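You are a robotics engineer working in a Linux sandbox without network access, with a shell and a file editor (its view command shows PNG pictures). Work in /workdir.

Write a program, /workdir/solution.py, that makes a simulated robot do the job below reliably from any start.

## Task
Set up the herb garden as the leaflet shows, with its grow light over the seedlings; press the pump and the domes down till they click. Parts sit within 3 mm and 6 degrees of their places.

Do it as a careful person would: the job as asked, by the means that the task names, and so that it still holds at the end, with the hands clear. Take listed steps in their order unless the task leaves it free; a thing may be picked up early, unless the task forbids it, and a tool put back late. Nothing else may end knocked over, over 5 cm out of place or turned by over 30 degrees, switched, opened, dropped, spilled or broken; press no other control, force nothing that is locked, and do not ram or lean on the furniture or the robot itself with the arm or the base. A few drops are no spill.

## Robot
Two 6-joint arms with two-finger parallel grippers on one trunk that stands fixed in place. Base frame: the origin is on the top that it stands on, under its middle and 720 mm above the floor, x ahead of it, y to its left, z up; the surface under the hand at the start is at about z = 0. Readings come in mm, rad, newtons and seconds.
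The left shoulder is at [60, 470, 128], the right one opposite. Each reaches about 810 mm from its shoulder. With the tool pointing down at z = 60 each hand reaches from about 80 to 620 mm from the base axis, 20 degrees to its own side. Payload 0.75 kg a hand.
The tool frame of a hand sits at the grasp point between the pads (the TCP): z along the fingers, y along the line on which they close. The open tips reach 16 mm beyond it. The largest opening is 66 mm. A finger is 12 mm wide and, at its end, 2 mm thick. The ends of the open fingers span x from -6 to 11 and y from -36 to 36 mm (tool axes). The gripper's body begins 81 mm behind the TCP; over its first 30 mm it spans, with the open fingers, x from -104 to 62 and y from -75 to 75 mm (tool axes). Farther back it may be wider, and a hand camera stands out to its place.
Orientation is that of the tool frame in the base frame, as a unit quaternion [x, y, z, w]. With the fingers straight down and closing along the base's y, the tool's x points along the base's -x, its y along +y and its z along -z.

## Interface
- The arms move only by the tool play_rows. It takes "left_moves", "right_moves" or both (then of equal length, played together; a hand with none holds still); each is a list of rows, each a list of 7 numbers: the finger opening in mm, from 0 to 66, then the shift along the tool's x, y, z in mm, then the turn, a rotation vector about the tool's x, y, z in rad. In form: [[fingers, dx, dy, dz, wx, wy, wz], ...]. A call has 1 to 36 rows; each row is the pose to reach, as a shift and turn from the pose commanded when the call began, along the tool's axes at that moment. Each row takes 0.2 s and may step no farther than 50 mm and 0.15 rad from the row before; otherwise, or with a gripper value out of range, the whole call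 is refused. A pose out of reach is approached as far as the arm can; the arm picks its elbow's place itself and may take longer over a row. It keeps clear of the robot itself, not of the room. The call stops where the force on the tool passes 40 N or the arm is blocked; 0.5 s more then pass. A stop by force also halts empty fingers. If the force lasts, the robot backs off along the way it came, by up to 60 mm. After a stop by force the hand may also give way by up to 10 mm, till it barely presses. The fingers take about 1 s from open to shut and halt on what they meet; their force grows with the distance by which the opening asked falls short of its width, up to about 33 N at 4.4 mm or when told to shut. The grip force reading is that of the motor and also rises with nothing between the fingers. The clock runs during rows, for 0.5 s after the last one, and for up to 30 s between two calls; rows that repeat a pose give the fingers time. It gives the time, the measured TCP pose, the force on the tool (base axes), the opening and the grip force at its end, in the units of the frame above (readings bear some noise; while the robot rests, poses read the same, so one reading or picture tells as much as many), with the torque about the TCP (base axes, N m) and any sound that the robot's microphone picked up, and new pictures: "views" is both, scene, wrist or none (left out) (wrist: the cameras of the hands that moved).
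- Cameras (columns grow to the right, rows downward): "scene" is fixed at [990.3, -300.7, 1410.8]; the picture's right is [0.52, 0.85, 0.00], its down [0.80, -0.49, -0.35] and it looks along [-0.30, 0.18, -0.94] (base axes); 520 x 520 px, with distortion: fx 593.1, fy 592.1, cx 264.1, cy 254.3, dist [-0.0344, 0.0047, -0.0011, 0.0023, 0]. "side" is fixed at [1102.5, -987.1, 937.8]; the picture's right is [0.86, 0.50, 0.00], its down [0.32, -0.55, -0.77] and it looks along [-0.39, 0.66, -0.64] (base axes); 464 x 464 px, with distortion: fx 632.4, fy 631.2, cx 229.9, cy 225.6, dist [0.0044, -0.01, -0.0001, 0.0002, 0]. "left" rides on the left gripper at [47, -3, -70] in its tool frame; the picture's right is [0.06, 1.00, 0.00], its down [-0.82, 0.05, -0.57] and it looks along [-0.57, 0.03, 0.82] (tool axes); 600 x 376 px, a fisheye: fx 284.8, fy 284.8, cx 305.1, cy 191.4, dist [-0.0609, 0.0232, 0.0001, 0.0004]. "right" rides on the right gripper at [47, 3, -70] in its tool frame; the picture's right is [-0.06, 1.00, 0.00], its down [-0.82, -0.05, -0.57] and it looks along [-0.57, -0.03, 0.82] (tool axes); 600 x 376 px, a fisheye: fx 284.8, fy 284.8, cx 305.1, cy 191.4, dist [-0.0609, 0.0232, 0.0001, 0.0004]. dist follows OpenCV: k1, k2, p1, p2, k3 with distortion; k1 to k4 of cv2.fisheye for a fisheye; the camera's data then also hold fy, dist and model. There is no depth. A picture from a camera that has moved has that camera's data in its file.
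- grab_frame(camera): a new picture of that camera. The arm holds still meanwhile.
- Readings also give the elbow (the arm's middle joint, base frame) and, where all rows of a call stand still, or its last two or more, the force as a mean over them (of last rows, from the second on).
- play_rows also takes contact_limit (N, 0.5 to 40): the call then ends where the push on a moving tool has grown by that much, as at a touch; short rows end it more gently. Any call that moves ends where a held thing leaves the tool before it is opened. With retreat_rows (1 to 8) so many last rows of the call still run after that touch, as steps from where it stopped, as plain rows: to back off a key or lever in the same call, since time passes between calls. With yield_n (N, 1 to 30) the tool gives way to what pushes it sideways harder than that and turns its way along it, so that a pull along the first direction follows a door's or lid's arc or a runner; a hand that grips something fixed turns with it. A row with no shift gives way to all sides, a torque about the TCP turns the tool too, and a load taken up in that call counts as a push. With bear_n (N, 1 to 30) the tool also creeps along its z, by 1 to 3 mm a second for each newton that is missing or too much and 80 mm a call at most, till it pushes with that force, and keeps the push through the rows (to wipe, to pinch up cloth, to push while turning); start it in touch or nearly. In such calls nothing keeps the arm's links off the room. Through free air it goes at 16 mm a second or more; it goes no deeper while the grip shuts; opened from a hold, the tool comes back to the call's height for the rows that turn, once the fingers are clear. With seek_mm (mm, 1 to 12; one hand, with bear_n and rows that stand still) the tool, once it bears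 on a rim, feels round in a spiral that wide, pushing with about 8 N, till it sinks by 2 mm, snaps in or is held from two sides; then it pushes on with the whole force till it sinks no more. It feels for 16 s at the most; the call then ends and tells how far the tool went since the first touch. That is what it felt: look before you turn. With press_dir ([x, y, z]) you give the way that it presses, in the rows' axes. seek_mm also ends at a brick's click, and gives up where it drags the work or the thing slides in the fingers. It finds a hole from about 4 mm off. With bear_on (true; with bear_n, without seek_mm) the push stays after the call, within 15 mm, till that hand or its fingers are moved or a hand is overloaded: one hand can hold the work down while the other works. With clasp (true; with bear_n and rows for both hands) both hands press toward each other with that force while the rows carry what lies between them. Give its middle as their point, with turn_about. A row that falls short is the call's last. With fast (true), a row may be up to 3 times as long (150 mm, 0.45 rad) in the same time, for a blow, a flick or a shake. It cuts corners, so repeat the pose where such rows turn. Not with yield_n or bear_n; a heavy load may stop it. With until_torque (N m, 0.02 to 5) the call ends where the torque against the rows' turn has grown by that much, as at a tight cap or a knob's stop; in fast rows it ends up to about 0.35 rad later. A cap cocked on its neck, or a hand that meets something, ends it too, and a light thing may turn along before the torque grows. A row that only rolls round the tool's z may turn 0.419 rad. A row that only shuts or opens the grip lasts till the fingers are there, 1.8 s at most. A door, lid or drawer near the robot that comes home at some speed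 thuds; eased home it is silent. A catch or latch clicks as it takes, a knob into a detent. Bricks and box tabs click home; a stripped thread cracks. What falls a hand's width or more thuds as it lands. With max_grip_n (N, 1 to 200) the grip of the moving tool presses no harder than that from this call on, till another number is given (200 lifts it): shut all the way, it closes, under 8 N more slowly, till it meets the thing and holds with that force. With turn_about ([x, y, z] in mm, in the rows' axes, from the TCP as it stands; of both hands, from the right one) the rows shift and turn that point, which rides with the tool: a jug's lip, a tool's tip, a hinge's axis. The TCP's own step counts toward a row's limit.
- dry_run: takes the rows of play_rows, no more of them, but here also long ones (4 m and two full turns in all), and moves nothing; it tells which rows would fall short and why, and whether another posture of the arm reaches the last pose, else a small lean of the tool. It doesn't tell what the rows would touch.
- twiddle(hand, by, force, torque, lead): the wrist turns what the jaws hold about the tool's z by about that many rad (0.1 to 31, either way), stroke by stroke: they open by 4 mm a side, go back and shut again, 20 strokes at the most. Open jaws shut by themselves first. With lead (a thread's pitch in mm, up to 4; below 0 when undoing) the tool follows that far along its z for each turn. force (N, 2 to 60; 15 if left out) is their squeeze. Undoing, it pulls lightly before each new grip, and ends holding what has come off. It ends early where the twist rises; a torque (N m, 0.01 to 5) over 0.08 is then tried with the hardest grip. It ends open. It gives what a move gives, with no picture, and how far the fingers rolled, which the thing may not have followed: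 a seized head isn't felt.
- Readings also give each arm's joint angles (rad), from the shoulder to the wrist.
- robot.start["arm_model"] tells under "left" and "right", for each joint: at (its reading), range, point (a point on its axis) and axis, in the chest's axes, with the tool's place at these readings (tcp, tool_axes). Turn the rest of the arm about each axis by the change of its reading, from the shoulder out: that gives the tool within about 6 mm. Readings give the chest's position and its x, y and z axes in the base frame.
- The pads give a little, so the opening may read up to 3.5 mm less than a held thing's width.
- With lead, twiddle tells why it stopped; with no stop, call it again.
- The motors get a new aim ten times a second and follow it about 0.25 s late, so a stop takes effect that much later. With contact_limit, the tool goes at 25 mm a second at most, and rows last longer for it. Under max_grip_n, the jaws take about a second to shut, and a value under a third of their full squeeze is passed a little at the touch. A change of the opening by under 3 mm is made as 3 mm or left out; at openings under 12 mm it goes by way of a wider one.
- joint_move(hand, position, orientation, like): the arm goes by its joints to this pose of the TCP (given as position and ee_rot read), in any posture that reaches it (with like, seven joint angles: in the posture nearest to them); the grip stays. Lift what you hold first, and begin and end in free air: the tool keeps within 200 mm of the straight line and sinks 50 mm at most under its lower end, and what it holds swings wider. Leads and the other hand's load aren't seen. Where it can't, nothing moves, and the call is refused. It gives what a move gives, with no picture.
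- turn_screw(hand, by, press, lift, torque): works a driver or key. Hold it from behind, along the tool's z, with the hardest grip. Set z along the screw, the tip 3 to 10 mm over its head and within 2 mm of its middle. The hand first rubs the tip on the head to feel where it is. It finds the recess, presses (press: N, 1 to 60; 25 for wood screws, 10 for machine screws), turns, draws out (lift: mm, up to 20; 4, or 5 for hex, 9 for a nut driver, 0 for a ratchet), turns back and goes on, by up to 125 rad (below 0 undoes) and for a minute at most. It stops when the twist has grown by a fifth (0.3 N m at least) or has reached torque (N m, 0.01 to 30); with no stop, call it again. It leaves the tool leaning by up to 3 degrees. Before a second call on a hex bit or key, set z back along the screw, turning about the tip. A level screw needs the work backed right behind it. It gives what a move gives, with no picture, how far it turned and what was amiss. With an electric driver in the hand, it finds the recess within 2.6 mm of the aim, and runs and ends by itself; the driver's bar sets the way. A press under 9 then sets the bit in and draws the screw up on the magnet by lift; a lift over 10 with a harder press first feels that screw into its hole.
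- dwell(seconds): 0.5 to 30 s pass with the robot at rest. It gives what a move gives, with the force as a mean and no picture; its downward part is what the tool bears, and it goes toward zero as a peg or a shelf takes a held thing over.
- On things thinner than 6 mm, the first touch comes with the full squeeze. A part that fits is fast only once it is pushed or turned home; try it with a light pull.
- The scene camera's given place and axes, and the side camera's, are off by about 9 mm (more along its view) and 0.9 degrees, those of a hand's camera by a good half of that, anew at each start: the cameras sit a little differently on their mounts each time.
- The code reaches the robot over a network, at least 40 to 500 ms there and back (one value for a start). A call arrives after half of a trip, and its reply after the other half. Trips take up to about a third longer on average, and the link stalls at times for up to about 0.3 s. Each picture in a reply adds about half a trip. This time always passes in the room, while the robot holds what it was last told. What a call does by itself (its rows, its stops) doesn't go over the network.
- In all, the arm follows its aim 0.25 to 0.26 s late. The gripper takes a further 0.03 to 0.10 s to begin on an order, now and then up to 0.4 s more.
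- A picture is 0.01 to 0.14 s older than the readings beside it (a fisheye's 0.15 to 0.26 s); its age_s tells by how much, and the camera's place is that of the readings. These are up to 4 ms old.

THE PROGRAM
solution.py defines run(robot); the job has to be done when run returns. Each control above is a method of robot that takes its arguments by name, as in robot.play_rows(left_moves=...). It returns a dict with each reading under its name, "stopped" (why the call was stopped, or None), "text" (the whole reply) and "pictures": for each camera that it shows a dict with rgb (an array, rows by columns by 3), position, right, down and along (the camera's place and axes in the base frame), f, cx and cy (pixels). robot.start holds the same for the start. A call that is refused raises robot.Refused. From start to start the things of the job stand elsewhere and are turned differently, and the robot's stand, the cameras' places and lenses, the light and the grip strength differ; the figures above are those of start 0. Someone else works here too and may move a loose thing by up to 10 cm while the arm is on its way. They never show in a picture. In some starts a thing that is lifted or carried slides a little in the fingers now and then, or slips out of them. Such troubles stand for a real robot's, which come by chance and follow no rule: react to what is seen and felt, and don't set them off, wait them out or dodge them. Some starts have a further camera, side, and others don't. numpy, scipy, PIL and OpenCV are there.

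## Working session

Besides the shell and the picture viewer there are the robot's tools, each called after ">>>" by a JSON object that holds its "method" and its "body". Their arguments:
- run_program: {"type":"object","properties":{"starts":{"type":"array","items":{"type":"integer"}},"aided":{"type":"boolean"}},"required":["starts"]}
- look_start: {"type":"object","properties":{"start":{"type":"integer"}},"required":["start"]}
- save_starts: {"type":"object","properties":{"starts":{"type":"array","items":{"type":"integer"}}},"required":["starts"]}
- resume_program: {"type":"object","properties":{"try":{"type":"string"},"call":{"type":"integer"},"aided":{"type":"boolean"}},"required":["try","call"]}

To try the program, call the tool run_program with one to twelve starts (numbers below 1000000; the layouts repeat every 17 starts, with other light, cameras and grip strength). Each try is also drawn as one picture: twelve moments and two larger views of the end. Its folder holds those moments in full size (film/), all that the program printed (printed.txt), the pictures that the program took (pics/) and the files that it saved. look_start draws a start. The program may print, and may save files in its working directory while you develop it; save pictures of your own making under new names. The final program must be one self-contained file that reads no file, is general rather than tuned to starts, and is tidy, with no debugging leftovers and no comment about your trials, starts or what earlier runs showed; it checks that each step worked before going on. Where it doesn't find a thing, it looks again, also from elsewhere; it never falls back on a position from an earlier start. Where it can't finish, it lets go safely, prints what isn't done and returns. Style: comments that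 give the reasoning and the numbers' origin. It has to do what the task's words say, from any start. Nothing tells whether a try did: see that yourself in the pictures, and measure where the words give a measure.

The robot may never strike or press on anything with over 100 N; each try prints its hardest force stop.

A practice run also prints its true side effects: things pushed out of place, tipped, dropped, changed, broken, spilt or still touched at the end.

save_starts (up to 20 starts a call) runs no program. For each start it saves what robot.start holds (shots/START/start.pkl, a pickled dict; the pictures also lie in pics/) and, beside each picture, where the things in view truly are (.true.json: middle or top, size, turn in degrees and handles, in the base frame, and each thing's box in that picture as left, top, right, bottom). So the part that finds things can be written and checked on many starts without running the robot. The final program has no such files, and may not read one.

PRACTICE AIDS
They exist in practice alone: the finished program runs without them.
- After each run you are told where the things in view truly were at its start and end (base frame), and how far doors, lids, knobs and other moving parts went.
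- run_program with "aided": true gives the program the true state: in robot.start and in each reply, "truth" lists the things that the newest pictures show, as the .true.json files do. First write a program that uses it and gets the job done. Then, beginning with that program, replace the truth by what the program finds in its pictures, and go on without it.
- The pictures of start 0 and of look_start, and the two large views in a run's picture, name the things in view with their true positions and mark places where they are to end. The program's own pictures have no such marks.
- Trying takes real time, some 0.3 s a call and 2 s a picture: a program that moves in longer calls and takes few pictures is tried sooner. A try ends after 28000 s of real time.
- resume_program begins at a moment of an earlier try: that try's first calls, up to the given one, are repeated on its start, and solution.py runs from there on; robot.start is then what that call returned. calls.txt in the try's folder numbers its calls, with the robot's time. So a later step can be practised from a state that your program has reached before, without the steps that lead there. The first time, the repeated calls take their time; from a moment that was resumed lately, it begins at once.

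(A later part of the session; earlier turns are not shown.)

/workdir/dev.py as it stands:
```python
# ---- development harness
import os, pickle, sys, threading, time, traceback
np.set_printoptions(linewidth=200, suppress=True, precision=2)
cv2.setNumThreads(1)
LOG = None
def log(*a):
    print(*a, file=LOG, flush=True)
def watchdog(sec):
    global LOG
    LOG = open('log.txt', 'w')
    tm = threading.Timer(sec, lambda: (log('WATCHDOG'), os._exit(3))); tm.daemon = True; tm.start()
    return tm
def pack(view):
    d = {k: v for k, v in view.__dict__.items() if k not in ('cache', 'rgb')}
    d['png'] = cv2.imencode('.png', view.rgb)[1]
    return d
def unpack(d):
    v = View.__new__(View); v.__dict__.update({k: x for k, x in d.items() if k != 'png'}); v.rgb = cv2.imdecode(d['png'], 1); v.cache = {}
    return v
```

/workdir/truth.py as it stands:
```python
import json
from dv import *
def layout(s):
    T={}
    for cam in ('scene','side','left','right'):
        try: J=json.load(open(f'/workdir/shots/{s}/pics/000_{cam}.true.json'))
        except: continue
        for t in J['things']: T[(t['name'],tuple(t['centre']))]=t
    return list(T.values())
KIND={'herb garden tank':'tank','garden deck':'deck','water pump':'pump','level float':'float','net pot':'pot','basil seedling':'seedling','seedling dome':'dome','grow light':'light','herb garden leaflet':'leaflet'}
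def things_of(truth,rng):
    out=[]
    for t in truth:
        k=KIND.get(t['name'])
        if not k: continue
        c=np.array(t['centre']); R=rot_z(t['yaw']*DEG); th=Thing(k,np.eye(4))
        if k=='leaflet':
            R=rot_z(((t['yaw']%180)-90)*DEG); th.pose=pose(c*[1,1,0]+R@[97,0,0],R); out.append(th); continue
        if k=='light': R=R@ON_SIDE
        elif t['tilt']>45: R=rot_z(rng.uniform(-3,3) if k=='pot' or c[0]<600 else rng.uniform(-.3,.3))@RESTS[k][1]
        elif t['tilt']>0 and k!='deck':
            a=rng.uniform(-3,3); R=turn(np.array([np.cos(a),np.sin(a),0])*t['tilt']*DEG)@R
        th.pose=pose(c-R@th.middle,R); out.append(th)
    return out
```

```bash
cd /workdir && ls && wc -l src/* && cat mock.py && cat e5.py && cat e7.py | head -20
```

```text
__pycache__
ba.py
build.py
core.py
dev.py
dv.py
e1.py
e2.py
e3.py
e4.py
e5.py
e6.py
e7.py
ed.py
fit2.py
fit3.py
fitarm.py
fitj.py
fitj2.py
fric.py
geo.py
kin.py
lg.sh
mock.py
mont.py
moves.pkl
pics
plan_test.py
plot.py
py
rp.py
runs
shots
solution.py
src
start0
sv.py
tcal.py
truth.py
view
vis.py
   175 src/10_geometry.py
    66 src/20_camera.py
   128 src/30_calibration.py
   172 src/40_arm.py
   158 src/50_shapes.py
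   126 src/55_parts.py
   217 src/60_vision.py
   206 src/65_search.py
   431 src/70_planning.py
   255 src/80_survey.py
   510 src/90_job.py
  2444 total
# logic test: kinematic arms, perfect vision
import sys,io
from truth import layout,KIND
src=open('core.py').read(); exec(src); exec(open('dev.py').read())
import inspect as _i, truth as _t
exec(_i.getsource(_t.things_of))
rng=np.random.default_rng(1)
def fit(freedoms,views,scenery,reaches,slack=0.7):
    for f in freedoms:
        for t in f.things: t.support=1; t.shown=99; t.supports=[1]*len(views)
    g=freedoms[-1]
    if len(g.things)==1 and g.things[0].kind in LEVEL and not hasattr(g.things[0],'noised'+str(g.spread[4])):
        t=g.things[0]; setattr(t,'noised'+str(g.spread[4]),1); t.pose=g.pivot@twisted(np.eye(4),rng.normal(size=6)*np.minimum(g.spread,[.02]*3+[1]*3)*.7)@inverse(g.pivot)@t.pose
    return [v.pose for v in views]
presence=lambda *a:1
_lookv=View
exec(open('e5.py').read().split('_fit=fit')[0])
exec('def off'+open('e5.py').read().split('def off')[1].split('_install=')[0])
class R0:
    class Refused(Exception): pass
    def grab_frame(s,camera): STATE['calls']+=1; s.pics+=1; return s.start
def send(self,commands,**o):
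    STATE['calls']+=1; assert np.isfinite(commands).all()
    last=forward(self.side,self.command); n=0
    for c in commands: g=forward(self.side,c); n+=len(line(last,g,48,.144)); last=g
    STATE['t']+=n*.2+.5
    self.command=commands[-1]; q=self.command+sag(self.command+sag(self.command))
    if self.held and self.held.kind!='tank':
        F=forward(self.side,q)@self.in_hand; loc=local(G.tank.pose,F[:3,3]); ins=abs(loc[0])<150 and abs(loc[1])<50
        d=LEVEL[self.held.kind]-F[2,3] if ins else -apply(F,self.held.shape.corners)[:,2].min()
        if d>0 and STATE.get('low'): q=joints_for(self.side,shifted(forward(self.side,q),d*Z))
    self.reading=q; self.opening=self.asked if self.asked>0 else self.width-1
    if self.held: self.held.pose=self.tool@self.in_hand
Arm.send=send
_lower=Arm.lower
def lower(s,*a):
    STATE['low']=1; r=_lower(s,*a); STATE['low']=0; return r
Arm.lower=lower
_st=Arm.straight
def st(s,g,step=12,free=True):
    STATE['low']=not free; _st(s,g,step,free); STATE['low']=0
Arm.straight=st
def push(s,q,p,f): s.clicks+=f[2]<-12
Arm.push=push
_inst=Gardener.install
def install(s,k,seat): L('########',k); _inst(s,k,seat)
Gardener.install=install
View.n=0
for s in map(int,sys.argv[1:]):
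    LOG=open(f'/tmp/mock{s}.txt','w'); STATE.update(calls=0,t=0,depth=0)
    rob=R0(); rob.pics=0; rob.start=pickle.load(open(f'shots/{s}/start.pkl','rb')); G=Gardener(rob); t0=time.process_time()
    def survey():
        G.things=things_of(layout(s),np.random.default_rng(s)); G.garden=[t for t in G.things if t.kind=='tank']; G.first_place=G.tank.centre
        if os.environ.get('TANK'): G.tank.pose=shifted(G.tank.pose,np.r_[np.array(eval(os.environ['TANK']))-G.tank.centre[:2],0])
        G.things.append(block('chair',(275,-1100,-50),(362,min(-520,min(t.corners[:,1].min() for t in G.things))+8,165)))
        for a in G.arms.values(): a.reading=round_trip_posture(a.side,5,330,270,0,10,0); a.command=a.reading-sag(a.reading)
    G.survey=survey
    try: G.work(); r='done'
    except Exception as e: r=repr(e); log(traceback.format_exc())
    print(s,r,'in',len(G.garden),'calls',STATE['calls'],'pics',rob.pics,'t %.0f cpu %.0f'%(STATE['t'],time.process_time()-t0),flush=True)
import copy, json, re
STATE=dict(calls=0,n=0,depth=0,t=0.0)
RESUME=None   # path of a checkpoint
STOP_AFTER=99

LENIENT=()
class Spy:
    def __init__(s,robot): s.r=robot; s.start=robot.start; s.Refused=robot.Refused; s.truth={}
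    def _done(s,rep):
        STATE['calls']+=1; STATE['t']=rep.get('time_s',STATE['t'])
        if rep.get('truth'): s.truth=rep['truth']
        return rep
    def grab_frame(s,**k): return s._done(s.r.grab_frame(**k))
    def play_rows(s,**k):
        rep=s._done(s.r.play_rows(**k))
        extra=[l for l in rep['text'].split('\n') if not re.match(r'(time_s|left_|right_|chest|(left|right) joints allow)',l) and l.strip() and 'stops so far' not in l]
        if extra or rep['stopped']: L('  REPLY',rep['stopped'],extra)
        return rep
def L(*a): log('%4d %4.0f'%(STATE['calls'],STATE['t']),' '*STATE['depth']+' '.join(map(str,a)))
def brief(a):
    if isinstance(a,Arm): return a.side[0].upper()
    if isinstance(a,Thing): return '%s%s'%(a.kind,a.centre.round(1))
    if isinstance(a,np.ndarray): return str(a[:3,3].round(1)) if a.shape==(4,4) else str(a.round(1)) if a.size<7 else '..'
    if isinstance(a,View): return 'v%d'%a.n
    if isinstance(a,(list,tuple)): return '['+' '.join(map(brief,a))+']'
    if isinstance(a,(float,np.floating)): return '%.2f'%a
    return str(a) if isinstance(a,(int,str,bool,np.bool_,Exception,type(None))) else '?'
def traced(cls,name,after=None,enter=True):
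    f=getattr(cls,name)
    def g(self,*a,**k):
        if enter: L(name,*map(brief,a))
        STATE['depth']+=1
        try: r=f(self,*a,**k)
        except Exception as e: L('!!',name,repr(e)); raise
        finally: STATE['depth']-=1
        if after: L('='+name,after(self,r,*a))
        return r
    setattr(cls,name,g)
def light_view(v):
    d={k:x for k,x in v.__dict__.items() if k not in('cache','rgb','cover')}
    d['cover']=[(c.kind,c.pose,getattr(c.shape,'key',None),id(c.original)) for c in v.cover]
    return d
_hs=hand_shape
def hand_shape(o,whole=True):
    s=_hs(o,whole); s.key=(o,whole); return s
_fit=fit
def fit(freedoms,views,scenery,reaches,slack=0.7):
    things=list({t:0 for f in freedoms for t in f.things}); before={t:t.pose for t in things+scenery}
    r=_fit(freedoms,views,scenery,reaches,slack)
    if STATE.get('quiet'): return r
    STATE['n']+=1
    with open('fits.pkl','ab') as f:
        pickle.dump(dict(n=STATE['n'],calls=STATE['calls'],views=[light_view(v) for v in views],things={id(t):(t.kind,p,t.pose) for t,p in before.items()},scenery=[id(t) for t in scenery],
            freedoms=[([id(t) for t in fr.things],fr.pivot,fr.spread) for fr in freedoms],reaches=reaches,slack=slack,cams=r,truth=STATE['spy'].truth),f)
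    heads=list({fr.things[0]:0 for fr in freedoms})
    L('fit#%d'%STATE['n'],[v.n for v in views],' | '.join('%s %.2f%s d%s r%s'%(t.kind,t.support,np.round(t.supports,1),(t.centre-apply(before[t],t.middle)).round(1),(twist_to(before[t],t.pose)[:3]/DEG).round(1)) for t in heads))
    return r
_search=search
def search(kind,volume,scenery,last=None):
    STATE['quiet']=True
    try: t=_search(kind,volume,scenery,last)
    finally: STATE['quiet']=False
    L('search',kind,t and '%s %.2f up %.2f'%(t.centre.round(),t.support,t.pose[2,2])); return t
_look=Watcher.look
def look(self,arm):
    v=_look(self,arm); v.n=STATE['calls']; os.makedirs('v',exist_ok=True); cv2.imwrite('v/%d.png'%v.n,v.rgb[...,::-1]); return v
Watcher.look=look
def off(G,part,seat):
    F=inverse(G.tank.pose@seat)@part.pose
    return 'off %s tilt %s'%(F[:3,3].round(1),(turn_of(F[:3,:3])/DEG).round(1))
def tru(G,kind):
    T=[t for t in (STATE['spy'].truth if STATE.get('spy') else []) if isinstance(t,dict)]
    tank=[t for t in T if 'tank' in t['name']]
    if not tank: return ''
    F=pose(np.r_[tank[0]['centre'][:2],0],rot_z(np.arctan2(G.tank.pose[1,0],G.tank.pose[0,0])))@pose(13.8*X)
    key={'seedling':'basil','light':'grow light'}.get(kind,kind)
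    return 'TRUE '+' '.join('%s z%s t%s'%(local(F,t['centre'])[:2].round(),t['foot_top_z'],t['tilt']) for t in T if key in t['name'] and (np.abs(local(F,t['centre'])[:2])<[150,60]).all())
for n in 'survey find_again lift set_down hand_over insert recover draw_tank nudge'.split(): traced(Gardener,n)
traced(Gardener,'grip',lambda G,r,arm,part,g,w:'opening %.1f lean %.0f camup %.1f at %s'%(arm.opening,angle_between(arm.tool[:3,2],-Z)/DEG,arm.tool[2,0],apply(g,CONTACT).round()),False)
traced(Gardener,'plan',lambda G,r,*a:brief(r),False)
traced(Gardener,'watch',lambda G,r,*a:len(r),False)
traced(Gardener,'sight',lambda G,r,arm,seat,*w:off(G,arm.held,seat)+' w %.1f slip %s'%(arm.opening,(arm.tool[:3,:3]@(arm.in_hand-arm.gripped)[:3,3]).round(1)),False)
traced(Gardener,'enter',None)
traced(Gardener,'press_home',lambda G,r,arm,seat,*a:'%s h %.1f'%(r,G.height(arm,seat)),False)
traced(Gardener,'reached',lambda G,r,*a:'%.1f'%r,False)
traced(Gardener,'sits',lambda G,r,part:'%s %s %s'%(r,off(G,part,G.seats[part]),tru(G,part.kind)),False)
_straight=Arm.straight
def straight(A,goal,step=12,free=True):
    _straight(A,goal,step,free)
    if step==4: L('tap',(A.tool[:3,3]-goal[:3,3]).round(1))
Arm.straight=straight
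traced(Arm,'lower',lambda A,r,goal,st:'%s %s'%(r,(A.tool[:3,3]-goal[:3,3]).round(1)),False)
traced(Arm,'push',lambda A,r,q,p,f:'%s %s F%s'%(f[2],(A.tool[:3,3]).round(1),A.reply[A.side+'_ft_force']),False)
_follow=Arm.follow
def follow(A,path,free=True):
    a=(A.reading,A.command); _follow(A,path,free)
    with open('moves.pkl','ab') as f: pickle.dump((STATE['calls'],A.side,A.held and A.held.kind,free,len(path),*a,np.asarray(path)[-1]-A.errors[:6],A.reading),f)
Arm.follow=follow
_install=Gardener.install
def install(self,kind,seat):
    k=STATE['step']=STATE.get('step',0)+1
    if k<STATE.get('skip',0): return
    if k>STOP_AFTER: raise Trouble('dev stop')
    r=self.robot; self.robot=None; keep=[(a,a.reply) for a in self.arms.values()]
    for a in self.arms.values(): a.robot=None; a.reply={}
    with open('cp%d.pkl'%k,'wb') as f: Pk(f).dump(dict(G={n:x for n,x in self.__dict__.items() if n!='survey'},calls=STATE['calls'],step=k))
    self.robot=r
    for a,rep in keep: a.robot=r; a.reply=rep
    L('######## step',k,kind,'cpu %.0f'%time.process_time()); t0=STATE['t']
    try: _install(self,kind,seat); STATE.setdefault('res',[]).append('%s %.0f'%(kind[:4],STATE['t']-t0))
    except Trouble as e:
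        STATE.setdefault('res',[]).append('%s FAIL'%kind[:4])
        if k<4 or isinstance(e,Lost): raise
        for a in self.arms.values():
            if a.held: self.set_down(a)
Gardener.install=install
_sits=Gardener.sits
Gardener.sits=lambda G,part:_sits(G,part) or (part.kind in LENIENT and norm(part.centre-apply(G.tank.pose@G.seats[part],part.middle))<9)
_print=print
def print(*a,**k):
    if 'trying again' in str(a[0]): L('TROUBLE',*a)
    else: _print(*a,**k)
class Pk(pickle.Pickler):
    def reducer_override(s,o): return (eval,(o.__name__,)) if isinstance(o,type) and o.__name__ in('Thing','Shape','Arm','View') else NotImplemented
def run(robot):
    tm=watchdog(5400); spy=STATE['spy']=Spy(robot)
    try:
        if RESUME and robot.start['time_s']>5:
            C=pickle.load(open(RESUME,'rb')); G=Gardener.__new__(Gardener); G.__dict__.update(C['G']); G.robot=spy
            for t in G.things:
                if t.kind in SHAPES: t.shape=SHAPES[t.kind]
            for a in G.arms.values(): a.robot=spy; a.note(robot.start); a.command=a.reading-sag(a.reading); a.asked=a.opening
            G.__dict__.setdefault('tried',[]); G.__dict__.setdefault('first_place',G.tank.centre)
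            STATE.update(calls=C['calls'],skip=C['step']); G.survey=lambda:None
        else: G=Gardener(spy)
        G.work(); G.withdraw(); print('DONE',G.undone())
    except Exception as e:
        log(traceback.format_exc()); print('END',repr(e)[:100])
    L('cpu',time.process_time()); print(STATE.get('res'))
    tm.cancel()
import copy, json, re
STATE=dict(calls=0,n=0,depth=0,t=0.0)
RESUME='/workdir/runs/018_start1008/cp2.pkl'
STOP_AFTER=2

LENIENT=()
class Spy:
    def __init__(s,robot): s.r=robot; s.start=robot.start; s.Refused=robot.Refused; s.truth={}
    def _done(s,rep):
        STATE['calls']+=1; STATE['t']=rep.get('time_s',STATE['t'])
        if rep.get('truth'): s.truth=rep['truth']
        return rep
    def grab_frame(s,**k): return s._done(s.r.grab_frame(**k))
    def play_rows(s,**k):
        rep=s._done(s.r.play_rows(**k))
        extra=[l for l in rep['text'].split('\n') if not re.match(r'(time_s|left_|right_|chest|(left|right) joints allow)',l) and l.strip() and 'stops so far' not in l]
        if extra or rep['stopped']: L('  REPLY',rep['stopped'],extra)
        return rep
def L(*a): log('%4d %4.0f'%(STATE['calls'],STATE['t']),' '*STATE['depth']+' '.join(map(str,a)))
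def brief(a):
```

```bash
cd /workdir && cat src/90_job*
```

```text
# --------------------------------------------------------------------- the job

CLICKS = ("pump", "dome")
DROPPED_IN = ("pot", "seedling")        # they taper, and so find their own middle
HOVER = 6.0                             # a part is lined up this far over a mouth; closer, shadows blur its outline
# Where a part that sticks at a mouth is tried next (mm): the fits have about a millimetre of play all round.
TAPS = [np.zeros(3)] * 3 + [radius * rot_z(angle * DEG) @ X for radius, angles in ((1.2, (0, 180, 90, 270)), (2.4, (45, 225, 135, 315)))
                            for angle in angles]
TRIES = 14                              # steps and retries for one part


def only(grasp, width):
    return grasp[None], np.array([width]), np.zeros(1)


class Gardener(Watcher):
    """Takes the parts one by one and puts them into the tank."""

    def __init__(self, robot):
        super().__init__(robot)
        self.seats = {}                 # where each part in the garden belongs, in the tank's frame
        self.origins = {}               # where each part last lay on the table
        self.tried = []                 # each arm and tool pose with which a part was gone for
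        self.stop = None                # the held part's next stop, if that isn't the garden
        self.measured_by = None         # the arm that last measured the tank
        self.measured = None            # and the pose that it found

    # ------------------------------------------------------------ taking

    def plan(self, part, seat):
        """The arm and grasp with which to take a part, and the part's next stop; None if there is no way.
        The stop is None for the garden, else a pose with the grasp, if any, that takes the part over there."""
        grasps = grasps_of(part.kind)
        start, end = Station(self, part, part.pose, grasps), Station(self, part, self.tank.pose @ seat, grasps, final=True)
        for side, tool in self.tried:       # the part still lies there, so a grip like that one came to nothing
            unlike = (start.tools - tool) * [1, 1, 1, 0.02]
            start.costs[SIDES.index(side)] += ramp(np.sqrt(np.square(unlike).sum((-2, -1))), 0.8, 0.3)
        legs, cost = plan_for(self, part, self.tank, start, end)
        passing = part.kind in BALANCE and cost > 2 * LEG + 1 and hand_over_for(self, part, start, end)
        if passing and passing[-1] < cost + 2:
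            (side, grasp, twin), taker, frame, cost = passing
            stop = frame, (start.grasps[taker[1]], start.widths[taker[1]])
        elif legs:
            _, (side, grasp, twin), station, _ = legs[0]
            stop = None if station is end else (station.pose, None)
        else:
            return None
        return self.arms[SIDES[side]], (twins_of(part.kind)[twin] @ start.grasps[grasp], start.widths[grasp]), stop

    def grip(self, arm, part, grasp, width):
        """Measure a part, come at it, look once more and close the fingers on it."""
        planned = part.pose
        arm.fingers(opening_for(width))
        views = self.inspect(arm, part)
        if turn_between(part.kind, planned, part.pose) > 12 * DEG:
            raise Trouble(f"the {part.kind} lies otherwise than it seemed")
        self.go(arm, joints_for(arm.side, part.pose @ grasp @ BACKED))
        if not self.refit(part, views + [self.look(arm)], FINE):
            raise Trouble(f"the {part.kind} has moved")
        arm.settle(part.pose @ grasp @ BACKED, 2)
        arm.straight(part.pose @ grasp @ pose(-3 * Z), step=8)
        arm.settle(part.pose @ grasp, 1)
        arm.width = width
        arm.fingers(0, max_grip_n=SQUEEZE[part.kind])
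        if not arm.holds():
            arm.fingers(opening_for(width))
            arm.straight(arm.tool @ BACKED)
            raise Trouble(f"the fingers missed the {part.kind}")
        # The closing fingers have drawn the part to their middle.
        in_hand = inverse(arm.tool) @ part.pose
        arm.held = part
        arm.in_hand = arm.gripped = shifted(in_hand, -(in_hand @ grasp)[1, 3] * Y)

    def let_go(self, arm, opening):
        arm.held = None
        arm.fingers(opening)

    def in_hand_freedom(self, arm):
        """Between the pads a part slides, mostly downward, and turns round the line on which they close;
        a long one also droops."""
        if not arm.holds():
            raise Trouble(f"the {arm.held.kind} has slipped out")
        tool, droop = arm.tool, 3 if arm.held.kind in BALANCE else 1
        pads = tool @ pose(CONTACT, rot_y(np.arctan2(tool[2, 0], tool[2, 2])))
        return Freedom([arm.held], pads, [droop, 2 + droop, droop, 1, 0.5, 3], tool @ arm.gripped)

    def own_view(self, arm):
        """A picture from the hand that holds a part. The light can slide further down between the pads than a fit
        seeks, so fits are also begun from lower down; one that the picture bears out clearly better is kept."""
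        view, part, outcomes = self.look(arm), arm.held, []
        if part.kind == "light":
            for drop in (0, 5, 10, 15, 20):
                part.pose = shifted(arm.tool @ arm.in_hand, -drop * Z)
                fit([self.in_hand_freedom(arm)], [view], self.scenery, FINE, 0.01)
                outcomes.append((part.support - 0.07 * (drop > 0), drop, part.pose))
            _, drop, frame = max(outcomes, key=lambda outcome: outcome[0])
            if drop:
                arm.in_hand = arm.gripped = inverse(arm.tool) @ frame
            part.pose = arm.tool @ arm.in_hand
        return view

    def check_hold(self, arm):
        """See how the part sits in the hand."""
        view = self.own_view(arm)
        fit([self.in_hand_freedom(arm)], [view], self.scenery, COARSE[1:], 0.01)
        arm.in_hand = inverse(arm.tool) @ arm.held.pose

    def twin_for(self, arm, frame, final=False):
        """The twin in which the held part, as it really sits in the hand, can be brought to a pose; or None."""
        entry = Station(self, arm.held, frame, only(inverse(arm.in_hand), arm.width), final).choose(arm.side)
        return entry and twins_of(arm.held.kind)[entry[2]]

    def hand_over(self, giver, frame, grasp, width):
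        part, taker = giver.held, self.other(giver)
        self.go(giver, joints_for(giver.side, frame @ inverse(giver.in_hand)))
        self.check_hold(giver)
        self.grip(taker, part, grasp, width)
        self.stop = None
        self.let_go(giver, opening_for(giver.width))
        giver.straight(giver.tool @ BACKED)
        self.park(giver)
        self.check_hold(taker)

    def places_for(self, arm, wished):
        """Poses on the table for the held part: the wished ones, where it lay, then any."""
        yield from [*wished, *self.origins.get(arm.held, ())]
        for anywhere in (False, True):
            yield from (spot.pose for spot in spots_for(self, arm.held, self.tank, only(inverse(arm.in_hand), arm.width), anywhere))

    def set_down(self, arm, *wished, gaps=(0, 12)):
        """Put the held part on the table; with a gap under it if the fingers would be in the way. Tells whether there was a place."""
        for gap, frame in ((gap, frame) for gap in gaps for frame in self.places_for(arm, wished)):
            twin = self.twin_for(arm, shifted(frame, gap * Z))
            if twin is not None:
                break
        else:
            return False
        frame = shifted(frame, gap * Z) @ twin
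        self.go(arm, joints_for(arm.side, shifted(frame, LIFT * Z) @ inverse(arm.in_hand)))
        self.check_hold(arm)
        goal = frame @ inverse(arm.in_hand)
        arm.settle(shifted(goal, (BOARD + 4) * Z), 2)
        arm.lower(shifted(goal, -7 * Z), 4)
        arm.relax()
        self.let_go(arm, opening_for(arm.width))
        arm.straight(arm.tool @ BACKED)
        return True

    def draw_tank(self):
        """Drag the open tank by a wall toward the arms, back the way that it was moved; by less than the 5 cm
        that would put it out of place. Tells whether there was a way."""
        tank, grasps = self.tank, grasps_of("tank")
        back = (self.first_place - tank.centre) * [1, 1, 0]
        goal = shifted(tank.pose, 44 * (unit(back) if back[0] < -20 else -X))
        legs, _ = cheapest(Station(self, tank, tank.pose, grasps), [], Station(self, tank, goal, grasps))
        skin = apply(goal, tank.shape.skin)
        if not legs or any(thing.distance(skin, 10).min() < 3 for thing in self.things if thing not in self.garden):
            return False
        side, grasp, _ = legs[0][1]
        arm, self.measured_by = self.arms[SIDES[side]], None
        self.park(self.other(arm))
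        self.grip(arm, tank, grasps[0][grasp], grasps[1][grasp])
        try:
            arm.straight(shifted(arm.tool, (goal - tank.pose)[:3, 3] * [1, 1, 0]), step=4, free=False)
            arm.relax()
        finally:
            self.let_go(arm, opening_for(arm.width))
            for part in self.garden[1:]:
                part.pose = tank.pose @ self.seats[part]
        arm.straight(arm.tool @ BACKED)
        self.measure_garden(arm)
        return True

    def nudge(self, part):
        """Push a part that no hand can close on toward more room, and look where it has got to."""
        for arm in sorted(self.arms.values(), key=lambda arm: norm(SHOULDER[arm.side] - part.centre)):
            self.measure_garden(arm)
            self.park(self.other(arm))
            self.inspect(arm, part)
            stroke = stroke_for(self, arm.side, part, self.tank)
            if stroke:
                break
        else:
            return
        begin, end = stroke
        arm.fingers(0, max_grip_n=5)
        try:
            self.go(arm, joints_for(arm.side, begin @ BACKED))
            arm.settle(begin @ BACKED, 1.5)
            arm.straight(begin, step=6, free=False)
            arm.straight(end, step=3, free=False)
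            arm.straight(end @ BACKED, free=False)
            part.pose = shifted(part.pose, (end - begin)[:3, 3])
            self.park(arm)
        finally:
            self.measured_by = None
        arm.fingers(OPEN)
        self.find_again(part)

    # --------------------------------------------------------- putting in

    def measure_garden(self, arm):
        if self.measured_by is not arm:
            self.measured_by = None
            self.park(self.other(arm))
            self.inspect(arm, self.tank)
            self.measured_by, self.measured = arm, self.tank.pose

    def host(self, kind, seat):
        """The pot onto which a dome goes."""
        pots = [thing for thing in self.garden if thing.kind == "pot" and kind == "dome"]
        return min(pots, key=lambda pot: norm(self.seats[pot][:3, 3] - seat[:3, 3]), default=None)

    def target(self, kind, seat):
        """The pose for a part in the base frame. A dome's follows its pot, which has some play in the deck."""
        frame, host = self.tank.pose @ seat, self.host(kind, seat)
        if host:
            frame[:2, 3] = apply(host.pose, 50 * Z)[:2]
        return frame

    def tool_at(self, arm, seat, height, offset=0):
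        """The tool's pose that has the held part so high over its seat."""
        return shifted(self.target(arm.held.kind, seat), height * Z + offset) @ inverse(arm.in_hand)

    def height(self, arm, seat):
        """How high the held part's foot is over its seat, at its highest corner."""
        return local(self.target(arm.held.kind, seat), apply(arm.held.pose, arm.held.foot))[:, 2].max()

    def reached(self, arm, seat, stands):
        """The height after a touch. A long part turns in the fingers rather than hold the hand up, so it is looked at."""
        if arm.held.kind in BALANCE:
            self.sight(arm, seat, stands, COARSE[1:])
        return self.height(arm, seat)

    def sight(self, arm, seat, stands, reaches=FINE, least=0.2):
        """Measure the held part and the garden in the same pictures. The hand's own camera can't tell
        distances along its view, so the other hand's camera looks from the side, at each of its stands."""
        part, host, watcher = arm.held, self.host(arm.held.kind, seat), self.other(arm)

        def adjust_to(views):
            freedoms = [Freedom(self.garden, pose(apply(self.tank.pose, RIM * Z)), [0.2, 0.2, 0.5, 1.5, 1.5, 0.8], self.measured),
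                        self.in_hand_freedom(arm)]
            if host:
                freedoms.append(Freedom([host], host.pose @ pose(45 * Z), [0.5, 0.5, 0.01, 0.7, 0.7, 0.5], self.tank.pose @ self.seats[host]))
            fit(freedoms, views, self.scenery, reaches, [0.01] + [1.5] * (len(views) - 1))
            arm.in_hand = inverse(arm.tool) @ part.pose

        views = [self.own_view(arm)]
        adjust_to(views)
        verdicts = [verdict(self.tank, least)]
        for stand in sorted(stands, key=lambda q: np.abs(q - watcher.q).max()):
            if np.abs(stand - watcher.q).max() > 0.05:
                self.go(watcher, stand)
            # The two arms disagree by some millimetres, so first the other camera is put where its picture says.
            side = self.look(watcher)
            side.pose, = fit([Freedom(self.garden + [part], part.pose, [0.01] * 6)], [side], self.scenery, COARSE[:5], 4)
            verdicts.append(verdict(self.tank, least))
            if verdicts[-1] is not False:
                views.append(side)
        if False in verdicts and True not in verdicts:
            self.measured_by = None
            raise Trouble("the tank has moved")
        if len(views) > 1:
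            adjust_to(views)

    def watch(self, arm, seat):
        """Postures from which the other hand's camera sees the held part meet its place. A long part gets two,
        since its own hand's camera sees little of that."""
        part, watcher, mouth = arm.held, self.other(arm), MOUTHS[arm.held.kind][-1]
        tools = [self.tool_at(arm, seat, share * CLEAR[part.kind]) for share in (0, 0.5, 1)]
        ghosts = [Thing("unknown", tool @ arm.in_hand, part.shape) for tool in tools]
        ghosts += [Thing("unknown", piece.pose, piece.shape) for tool in (tools[0], tools[0] @ BACKED, tools[2])
                   for piece in arm_pieces(arm.side, joints_for(arm.side, tool), parting(part.kind, arm.width)) if not np.isnan(piece.pose).any()]
        points = apply(shifted(self.target(part.kind, seat), (mouth + 3) * Z), part.foot)
        steep = 0.5 if points[:, 2].max() < self.table + RIM else 0.8 if part.kind == "light" else 1.0
        stands, earlier = [], [types.SimpleNamespace(place=(tools[0] @ arm.camera)[:3, 3])]
        with self.keeping_off(ghosts):
            for _ in range(2 if part.kind in BALANCE else 1):
                if self.take_stand(watcher, part, points, 150 + 60 * (part.kind == "deck"), earlier, steep):
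                    stands.append(watcher.q)
                    earlier.append(types.SimpleNamespace(place=(watcher.tool @ watcher.camera)[:3, 3]))
        return stands

    def line_up(self, arm, seat, stands, height, offset=0):
        """Hold the part so high over its seat; look again after any large correction."""
        for _ in range(3):
            self.sight(arm, seat, stands)
            miss = norm((arm.held.pose[:3, 3] - self.target(arm.held.kind, seat)[:3, 3] - offset)[:2])
            arm.settle(self.tool_at(arm, seat, height, offset), 0.9)
            if miss < 3:
                return

    def add_to_garden(self, part, seat):
        part.pose = self.target(part.kind, seat)
        self.garden.append(part)
        self.seats[part] = seat

    def insert(self, arm, seat):
        """Put the held part into its place and let it go."""
        part, kind = arm.held, arm.held.kind
        self.measure_garden(arm)
        twin = self.twin_for(arm, self.target(kind, seat), final=True)
        if twin is None:
            raise Misfit(f"the {kind} can't go in as it is held")
        seat = seat @ twin
        # A first look is taken from over the whole garden, in case that has been moved.
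        top = max(thing.corners[:, 2].max() for thing in self.garden) - self.target(kind, seat)[2, 3]
        self.go(arm, raised(arm.side, joints_for(arm.side, self.tool_at(arm, seat, CLEAR[kind])), max(0, top + 15 - CLEAR[kind])))
        stands = self.watch(arm, seat)
        self.sight(arm, seat, stands, COARSE[1:], 0.35)
        self.go(arm, joints_for(arm.side, self.tool_at(arm, seat, CLEAR[kind])))
        clear = self.tool_at(arm, seat, CLEAR[kind])[2, 3]
        try:
            self.line_up(arm, seat, stands, CLEAR[kind] if kind == "dome" else MOUTHS[kind][0] + HOVER)
            if kind in DROPPED_IN:
                arm.lower(self.tool_at(arm, seat, lift_for(kind, inverse(arm.in_hand), arm.width) or -3), 12)
            else:
                for mouth in MOUTHS[kind]:
                    self.enter(arm, seat, stands, mouth)
            arm.relax()
            self.let_go(arm, parting(kind, arm.width))
            self.add_to_garden(part, seat)
        finally:
            if kind == "light" and not arm.held:        # its bar is over the fingers
                arm.straight(arm.tool @ BACKED, step=9)
            else:
                arm.rise(clear - arm.tool[2, 3])
        self.park(self.other(arm))

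    def enter(self, arm, seat, stands, mouth):
        """Feel for a mouth with the held part, and after the last one take it all the way home."""
        kind, clicks = arm.held.kind, arm.clicks
        # Aimed so much too deep, a part that misses the mouth bears on the rim with about 3 N.
        depth = 5 if kind == "deck" else 7
        for offset in TAPS:
            arm.straight(self.tool_at(arm, seat, mouth + HOVER, offset), step=6, free=False)
            self.line_up(arm, seat, stands, mouth + HOVER, offset)
            arm.straight(self.tool_at(arm, seat, mouth - depth, offset), step=4, free=False)
            if self.reached(arm, seat, stands) < mouth - 2 and (mouth != MOUTHS[kind][-1] or self.press_home(arm, seat, stands, offset, clicks)):
                return
        raise Misfit(f"the {kind} won't go in")

    def press_home(self, arm, seat, stands, offset, clicks):
        """Lower the held part till it bears, and push it straight down, harder and harder, till it clicks or,
        if it has no catch, is at the bottom. Tells whether it is."""
        kind = arm.held.kind

        def home():
            return arm.clicks > clicks if kind in CLICKS else self.reached(arm, seat, stands) < 3

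        # The catches take up to 25 N, and the joints' friction up to 8 N more.
        for force in (7, 12, 16, 20, 24, 27, 30, 33, 33) if kind in CLICKS else (5, 8, 8):
            if force < 11 and self.height(arm, seat) > 0:
                arm.lower(self.tool_at(arm, seat, -4, offset), 10)
            done = home()
            if done or kind == "deck" or (kind in CLICKS and self.height(arm, seat) > 6):
                break
            # The robot's own limit of 40 N, friction included, may end a push.
            with contextlib.suppress(Stopped):
                arm.push(joints_for(arm.side, self.tool_at(arm, seat, self.height(arm, seat), offset)), arm.held.pose[:3, 3], -force * Z)
        else:
            done = home()
        arm.relax()
        return done

    def offset(self, part):
        """How far a part, as last measured, lies off its seat. The light leans in its socket, so its foot counts."""
        point = part.middle * (part.kind != "light")
        return apply(part.pose, point) - apply(self.tank.pose @ self.seats[part], point)

    def sits(self, part):
        """Whether a part is down on its seat within the task's 3 mm and 6 degrees. Sideways a seat leaves under 2 mm
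        of play, less than a faint outline can be measured to; so there only a plain miss counts."""
        offset = self.offset(part)
        return norm(offset[:2]) < 6 and -5 < offset[2] < 3 and turn_between(part.kind, part.pose, self.tank.pose @ self.seats[part]) < 6 * DEG

    def confirm(self, arm, part):
        """Measure a part that was let go; if it doesn't sit in its place, it counts as loose again."""
        views, points = [], some_points(part)
        points = points[points[:, 2] > self.table + (DECK_TOP if len(self.garden) > 4 else 0)]
        for _ in range(2):
            views = self.study(arm, part, points, 140 + 0.5 * part.radius, 2, views)
            fit([Freedom(self.garden, pose(apply(self.tank.pose, RIM * Z)), [0.3, 0.3, 2, 3, 3, 2]),
                 Freedom([part], pose(part.centre), [3, 3, 3, 2, 2, 3])], views, self.scenery, COARSE[1:])
            self.measured_by, self.measured = arm, self.tank.pose
            if verdict(part) is not False and self.sits(part):
                # It rests level on its seat, so only where it lies within its play is worth keeping.
                part.pose = shifted(self.tank.pose @ self.seats[part], np.clip(self.offset(part), -1.2, 1.2) * [1, 1, 0])
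                return
        self.garden.remove(part)
        if verdict(part) is False:
            self.find_again(part)
        raise Trouble(f"the {part.kind} doesn't sit in its place")

    # ------------------------------------------------------------ the whole

    def take(self, kind, seat, begun):
        """Pick up a loose part of a kind; one that was begun with comes first."""
        loose = [thing for thing in self.things if thing.kind == kind and thing not in self.garden]
        # A part that lies needs a slanting hand at the tank, for which there is more room early on.
        loose.sort(key=lambda thing: (thing is not begun, thing.pose[2, 2] > 0.9, norm(thing.centre - self.tank.centre)))
        for part in loose:
            plan = self.plan(part, seat)
            if plan:
                return part, *plan
        # Beyond x = 500 a hand may not reach the tank's floor.
        if not (len(self.garden) < 4 and self.tank.centre[0] > 500 and self.draw_tank()):
            self.nudge(loose[0])
        raise Trouble(f"no way to take a {kind}")

    def lift(self, arm, part, grasp):
        # The hand that is to put the part in measures the garden while it is still empty.
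        if not self.stop or self.stop[1]:
            self.measure_garden(self.other(arm) if self.stop else arm)
        self.park(self.other(arm))
        self.tried.append((arm.side, part.pose @ grasp[0]))
        self.grip(arm, part, *grasp)
        if (np.abs(local(self.tank.pose, part.centre)[:2]) > [150, 70]).any():
            self.origins[part] = [part.pose]
        arm.rise(LIFT)
        self.check_hold(arm)

    def recover(self, part, seat, afresh):
        """After a step has failed: find a part that has slipped out; to begin afresh, set down one that hasn't."""
        arm = self.holder(part)
        if arm is None:
            return
        arm.relax()
        if arm.holds():
            if afresh:
                self.park(self.other(arm))
                self.set_down(arm)
            return
        self.let_go(arm, arm.width)
        if norm((part.pose - self.target(part.kind, seat))[:2, 3]) > 20:
            self.find_again(part)
        else:       # it may have fallen into its place; if it has a catch, it is taken again to be pressed home
            self.add_to_garden(part, seat)
            self.confirm(arm, part)
            if part.kind in CLICKS:
                self.garden.remove(part)

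    def install(self, kind, seat):
        """Bring a part to a seat, by way of the table or the other hand if need be."""
        part, troubles = None, []
        for _ in range(TRIES):
            try:
                if troubles and part:
                    self.recover(part, seat, len(troubles) > 1 or isinstance(troubles[-1], Misfit))
                    if part in self.garden:
                        return
                if not (part and self.holder(part)):
                    troubles = []
                    part, arm, grasp, self.stop = self.take(kind, seat, part)
                    self.lift(arm, part, grasp)
                if self.stop and not self.stop[1]:
                    if not self.set_down(self.holder(part), self.stop[0]):
                        raise Trouble(f"no place to set the {kind} down")
                    continue
                if self.stop:
                    self.hand_over(self.holder(part), self.stop[0], *self.stop[1])
                arm = self.holder(part)
                self.insert(arm, seat)
                self.confirm(arm, part)
                return
            except Lost:
                raise
            except MISHAPS as trouble:
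                print(f"{trouble}; trying again")
                troubles.append(trouble)
        raise Trouble(f"the {kind} could not be put in")

    def work(self):
        """The leaflet's steps, in their order."""
        self.survey()
        for kind, place in (("float", TUBE), ("pump", 0 * X), ("deck", 0 * X)):
            self.install(kind, pose(place + LEVEL[kind] * Z))
        for kind in ("pot", "seedling", "dome"):
            # The hole furthest from the parts comes first, so that no part is carried over another.
            supply = np.mean([thing.centre for thing in self.things if thing.kind == kind], 0)
            for x in sorted(HOLES, key=lambda x: -norm(apply(self.tank.pose, x * X) - supply)):
                self.install(kind, pose(x * X + LEVEL[kind] * Z))
        self.install("light", pose(SOCKET + LEVEL["light"] * Z))

    def withdraw(self):
        """Set down whatever is still held, and take the hands clear."""
        for arm in self.arms.values():
            with contextlib.suppress(*MISHAPS):
                if arm.held and arm.holds():
                    self.set_down(arm, gaps=(0, 12, 40, 80))
        for arm in self.arms.values():
            with contextlib.suppress(*MISHAPS):
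                self.park(arm)

    def undone(self):
        """The parts that are not in the garden."""
        counts = {kind: STOCK[kind] - sum(part.kind == kind for part in self.garden) for kind in LEVEL}
        return [f"{count} x {kind}" for kind, count in counts.items() if count]


def run(robot):
    gardener = Gardener(robot)
    try:
        gardener.work()
    except MISHAPS as trouble:
        print("Stopped:", trouble)
    gardener.withdraw()
    print("Not put in: " + ", ".join(gardener.undone()) if gardener.undone() else "The herb garden is set up.")
```

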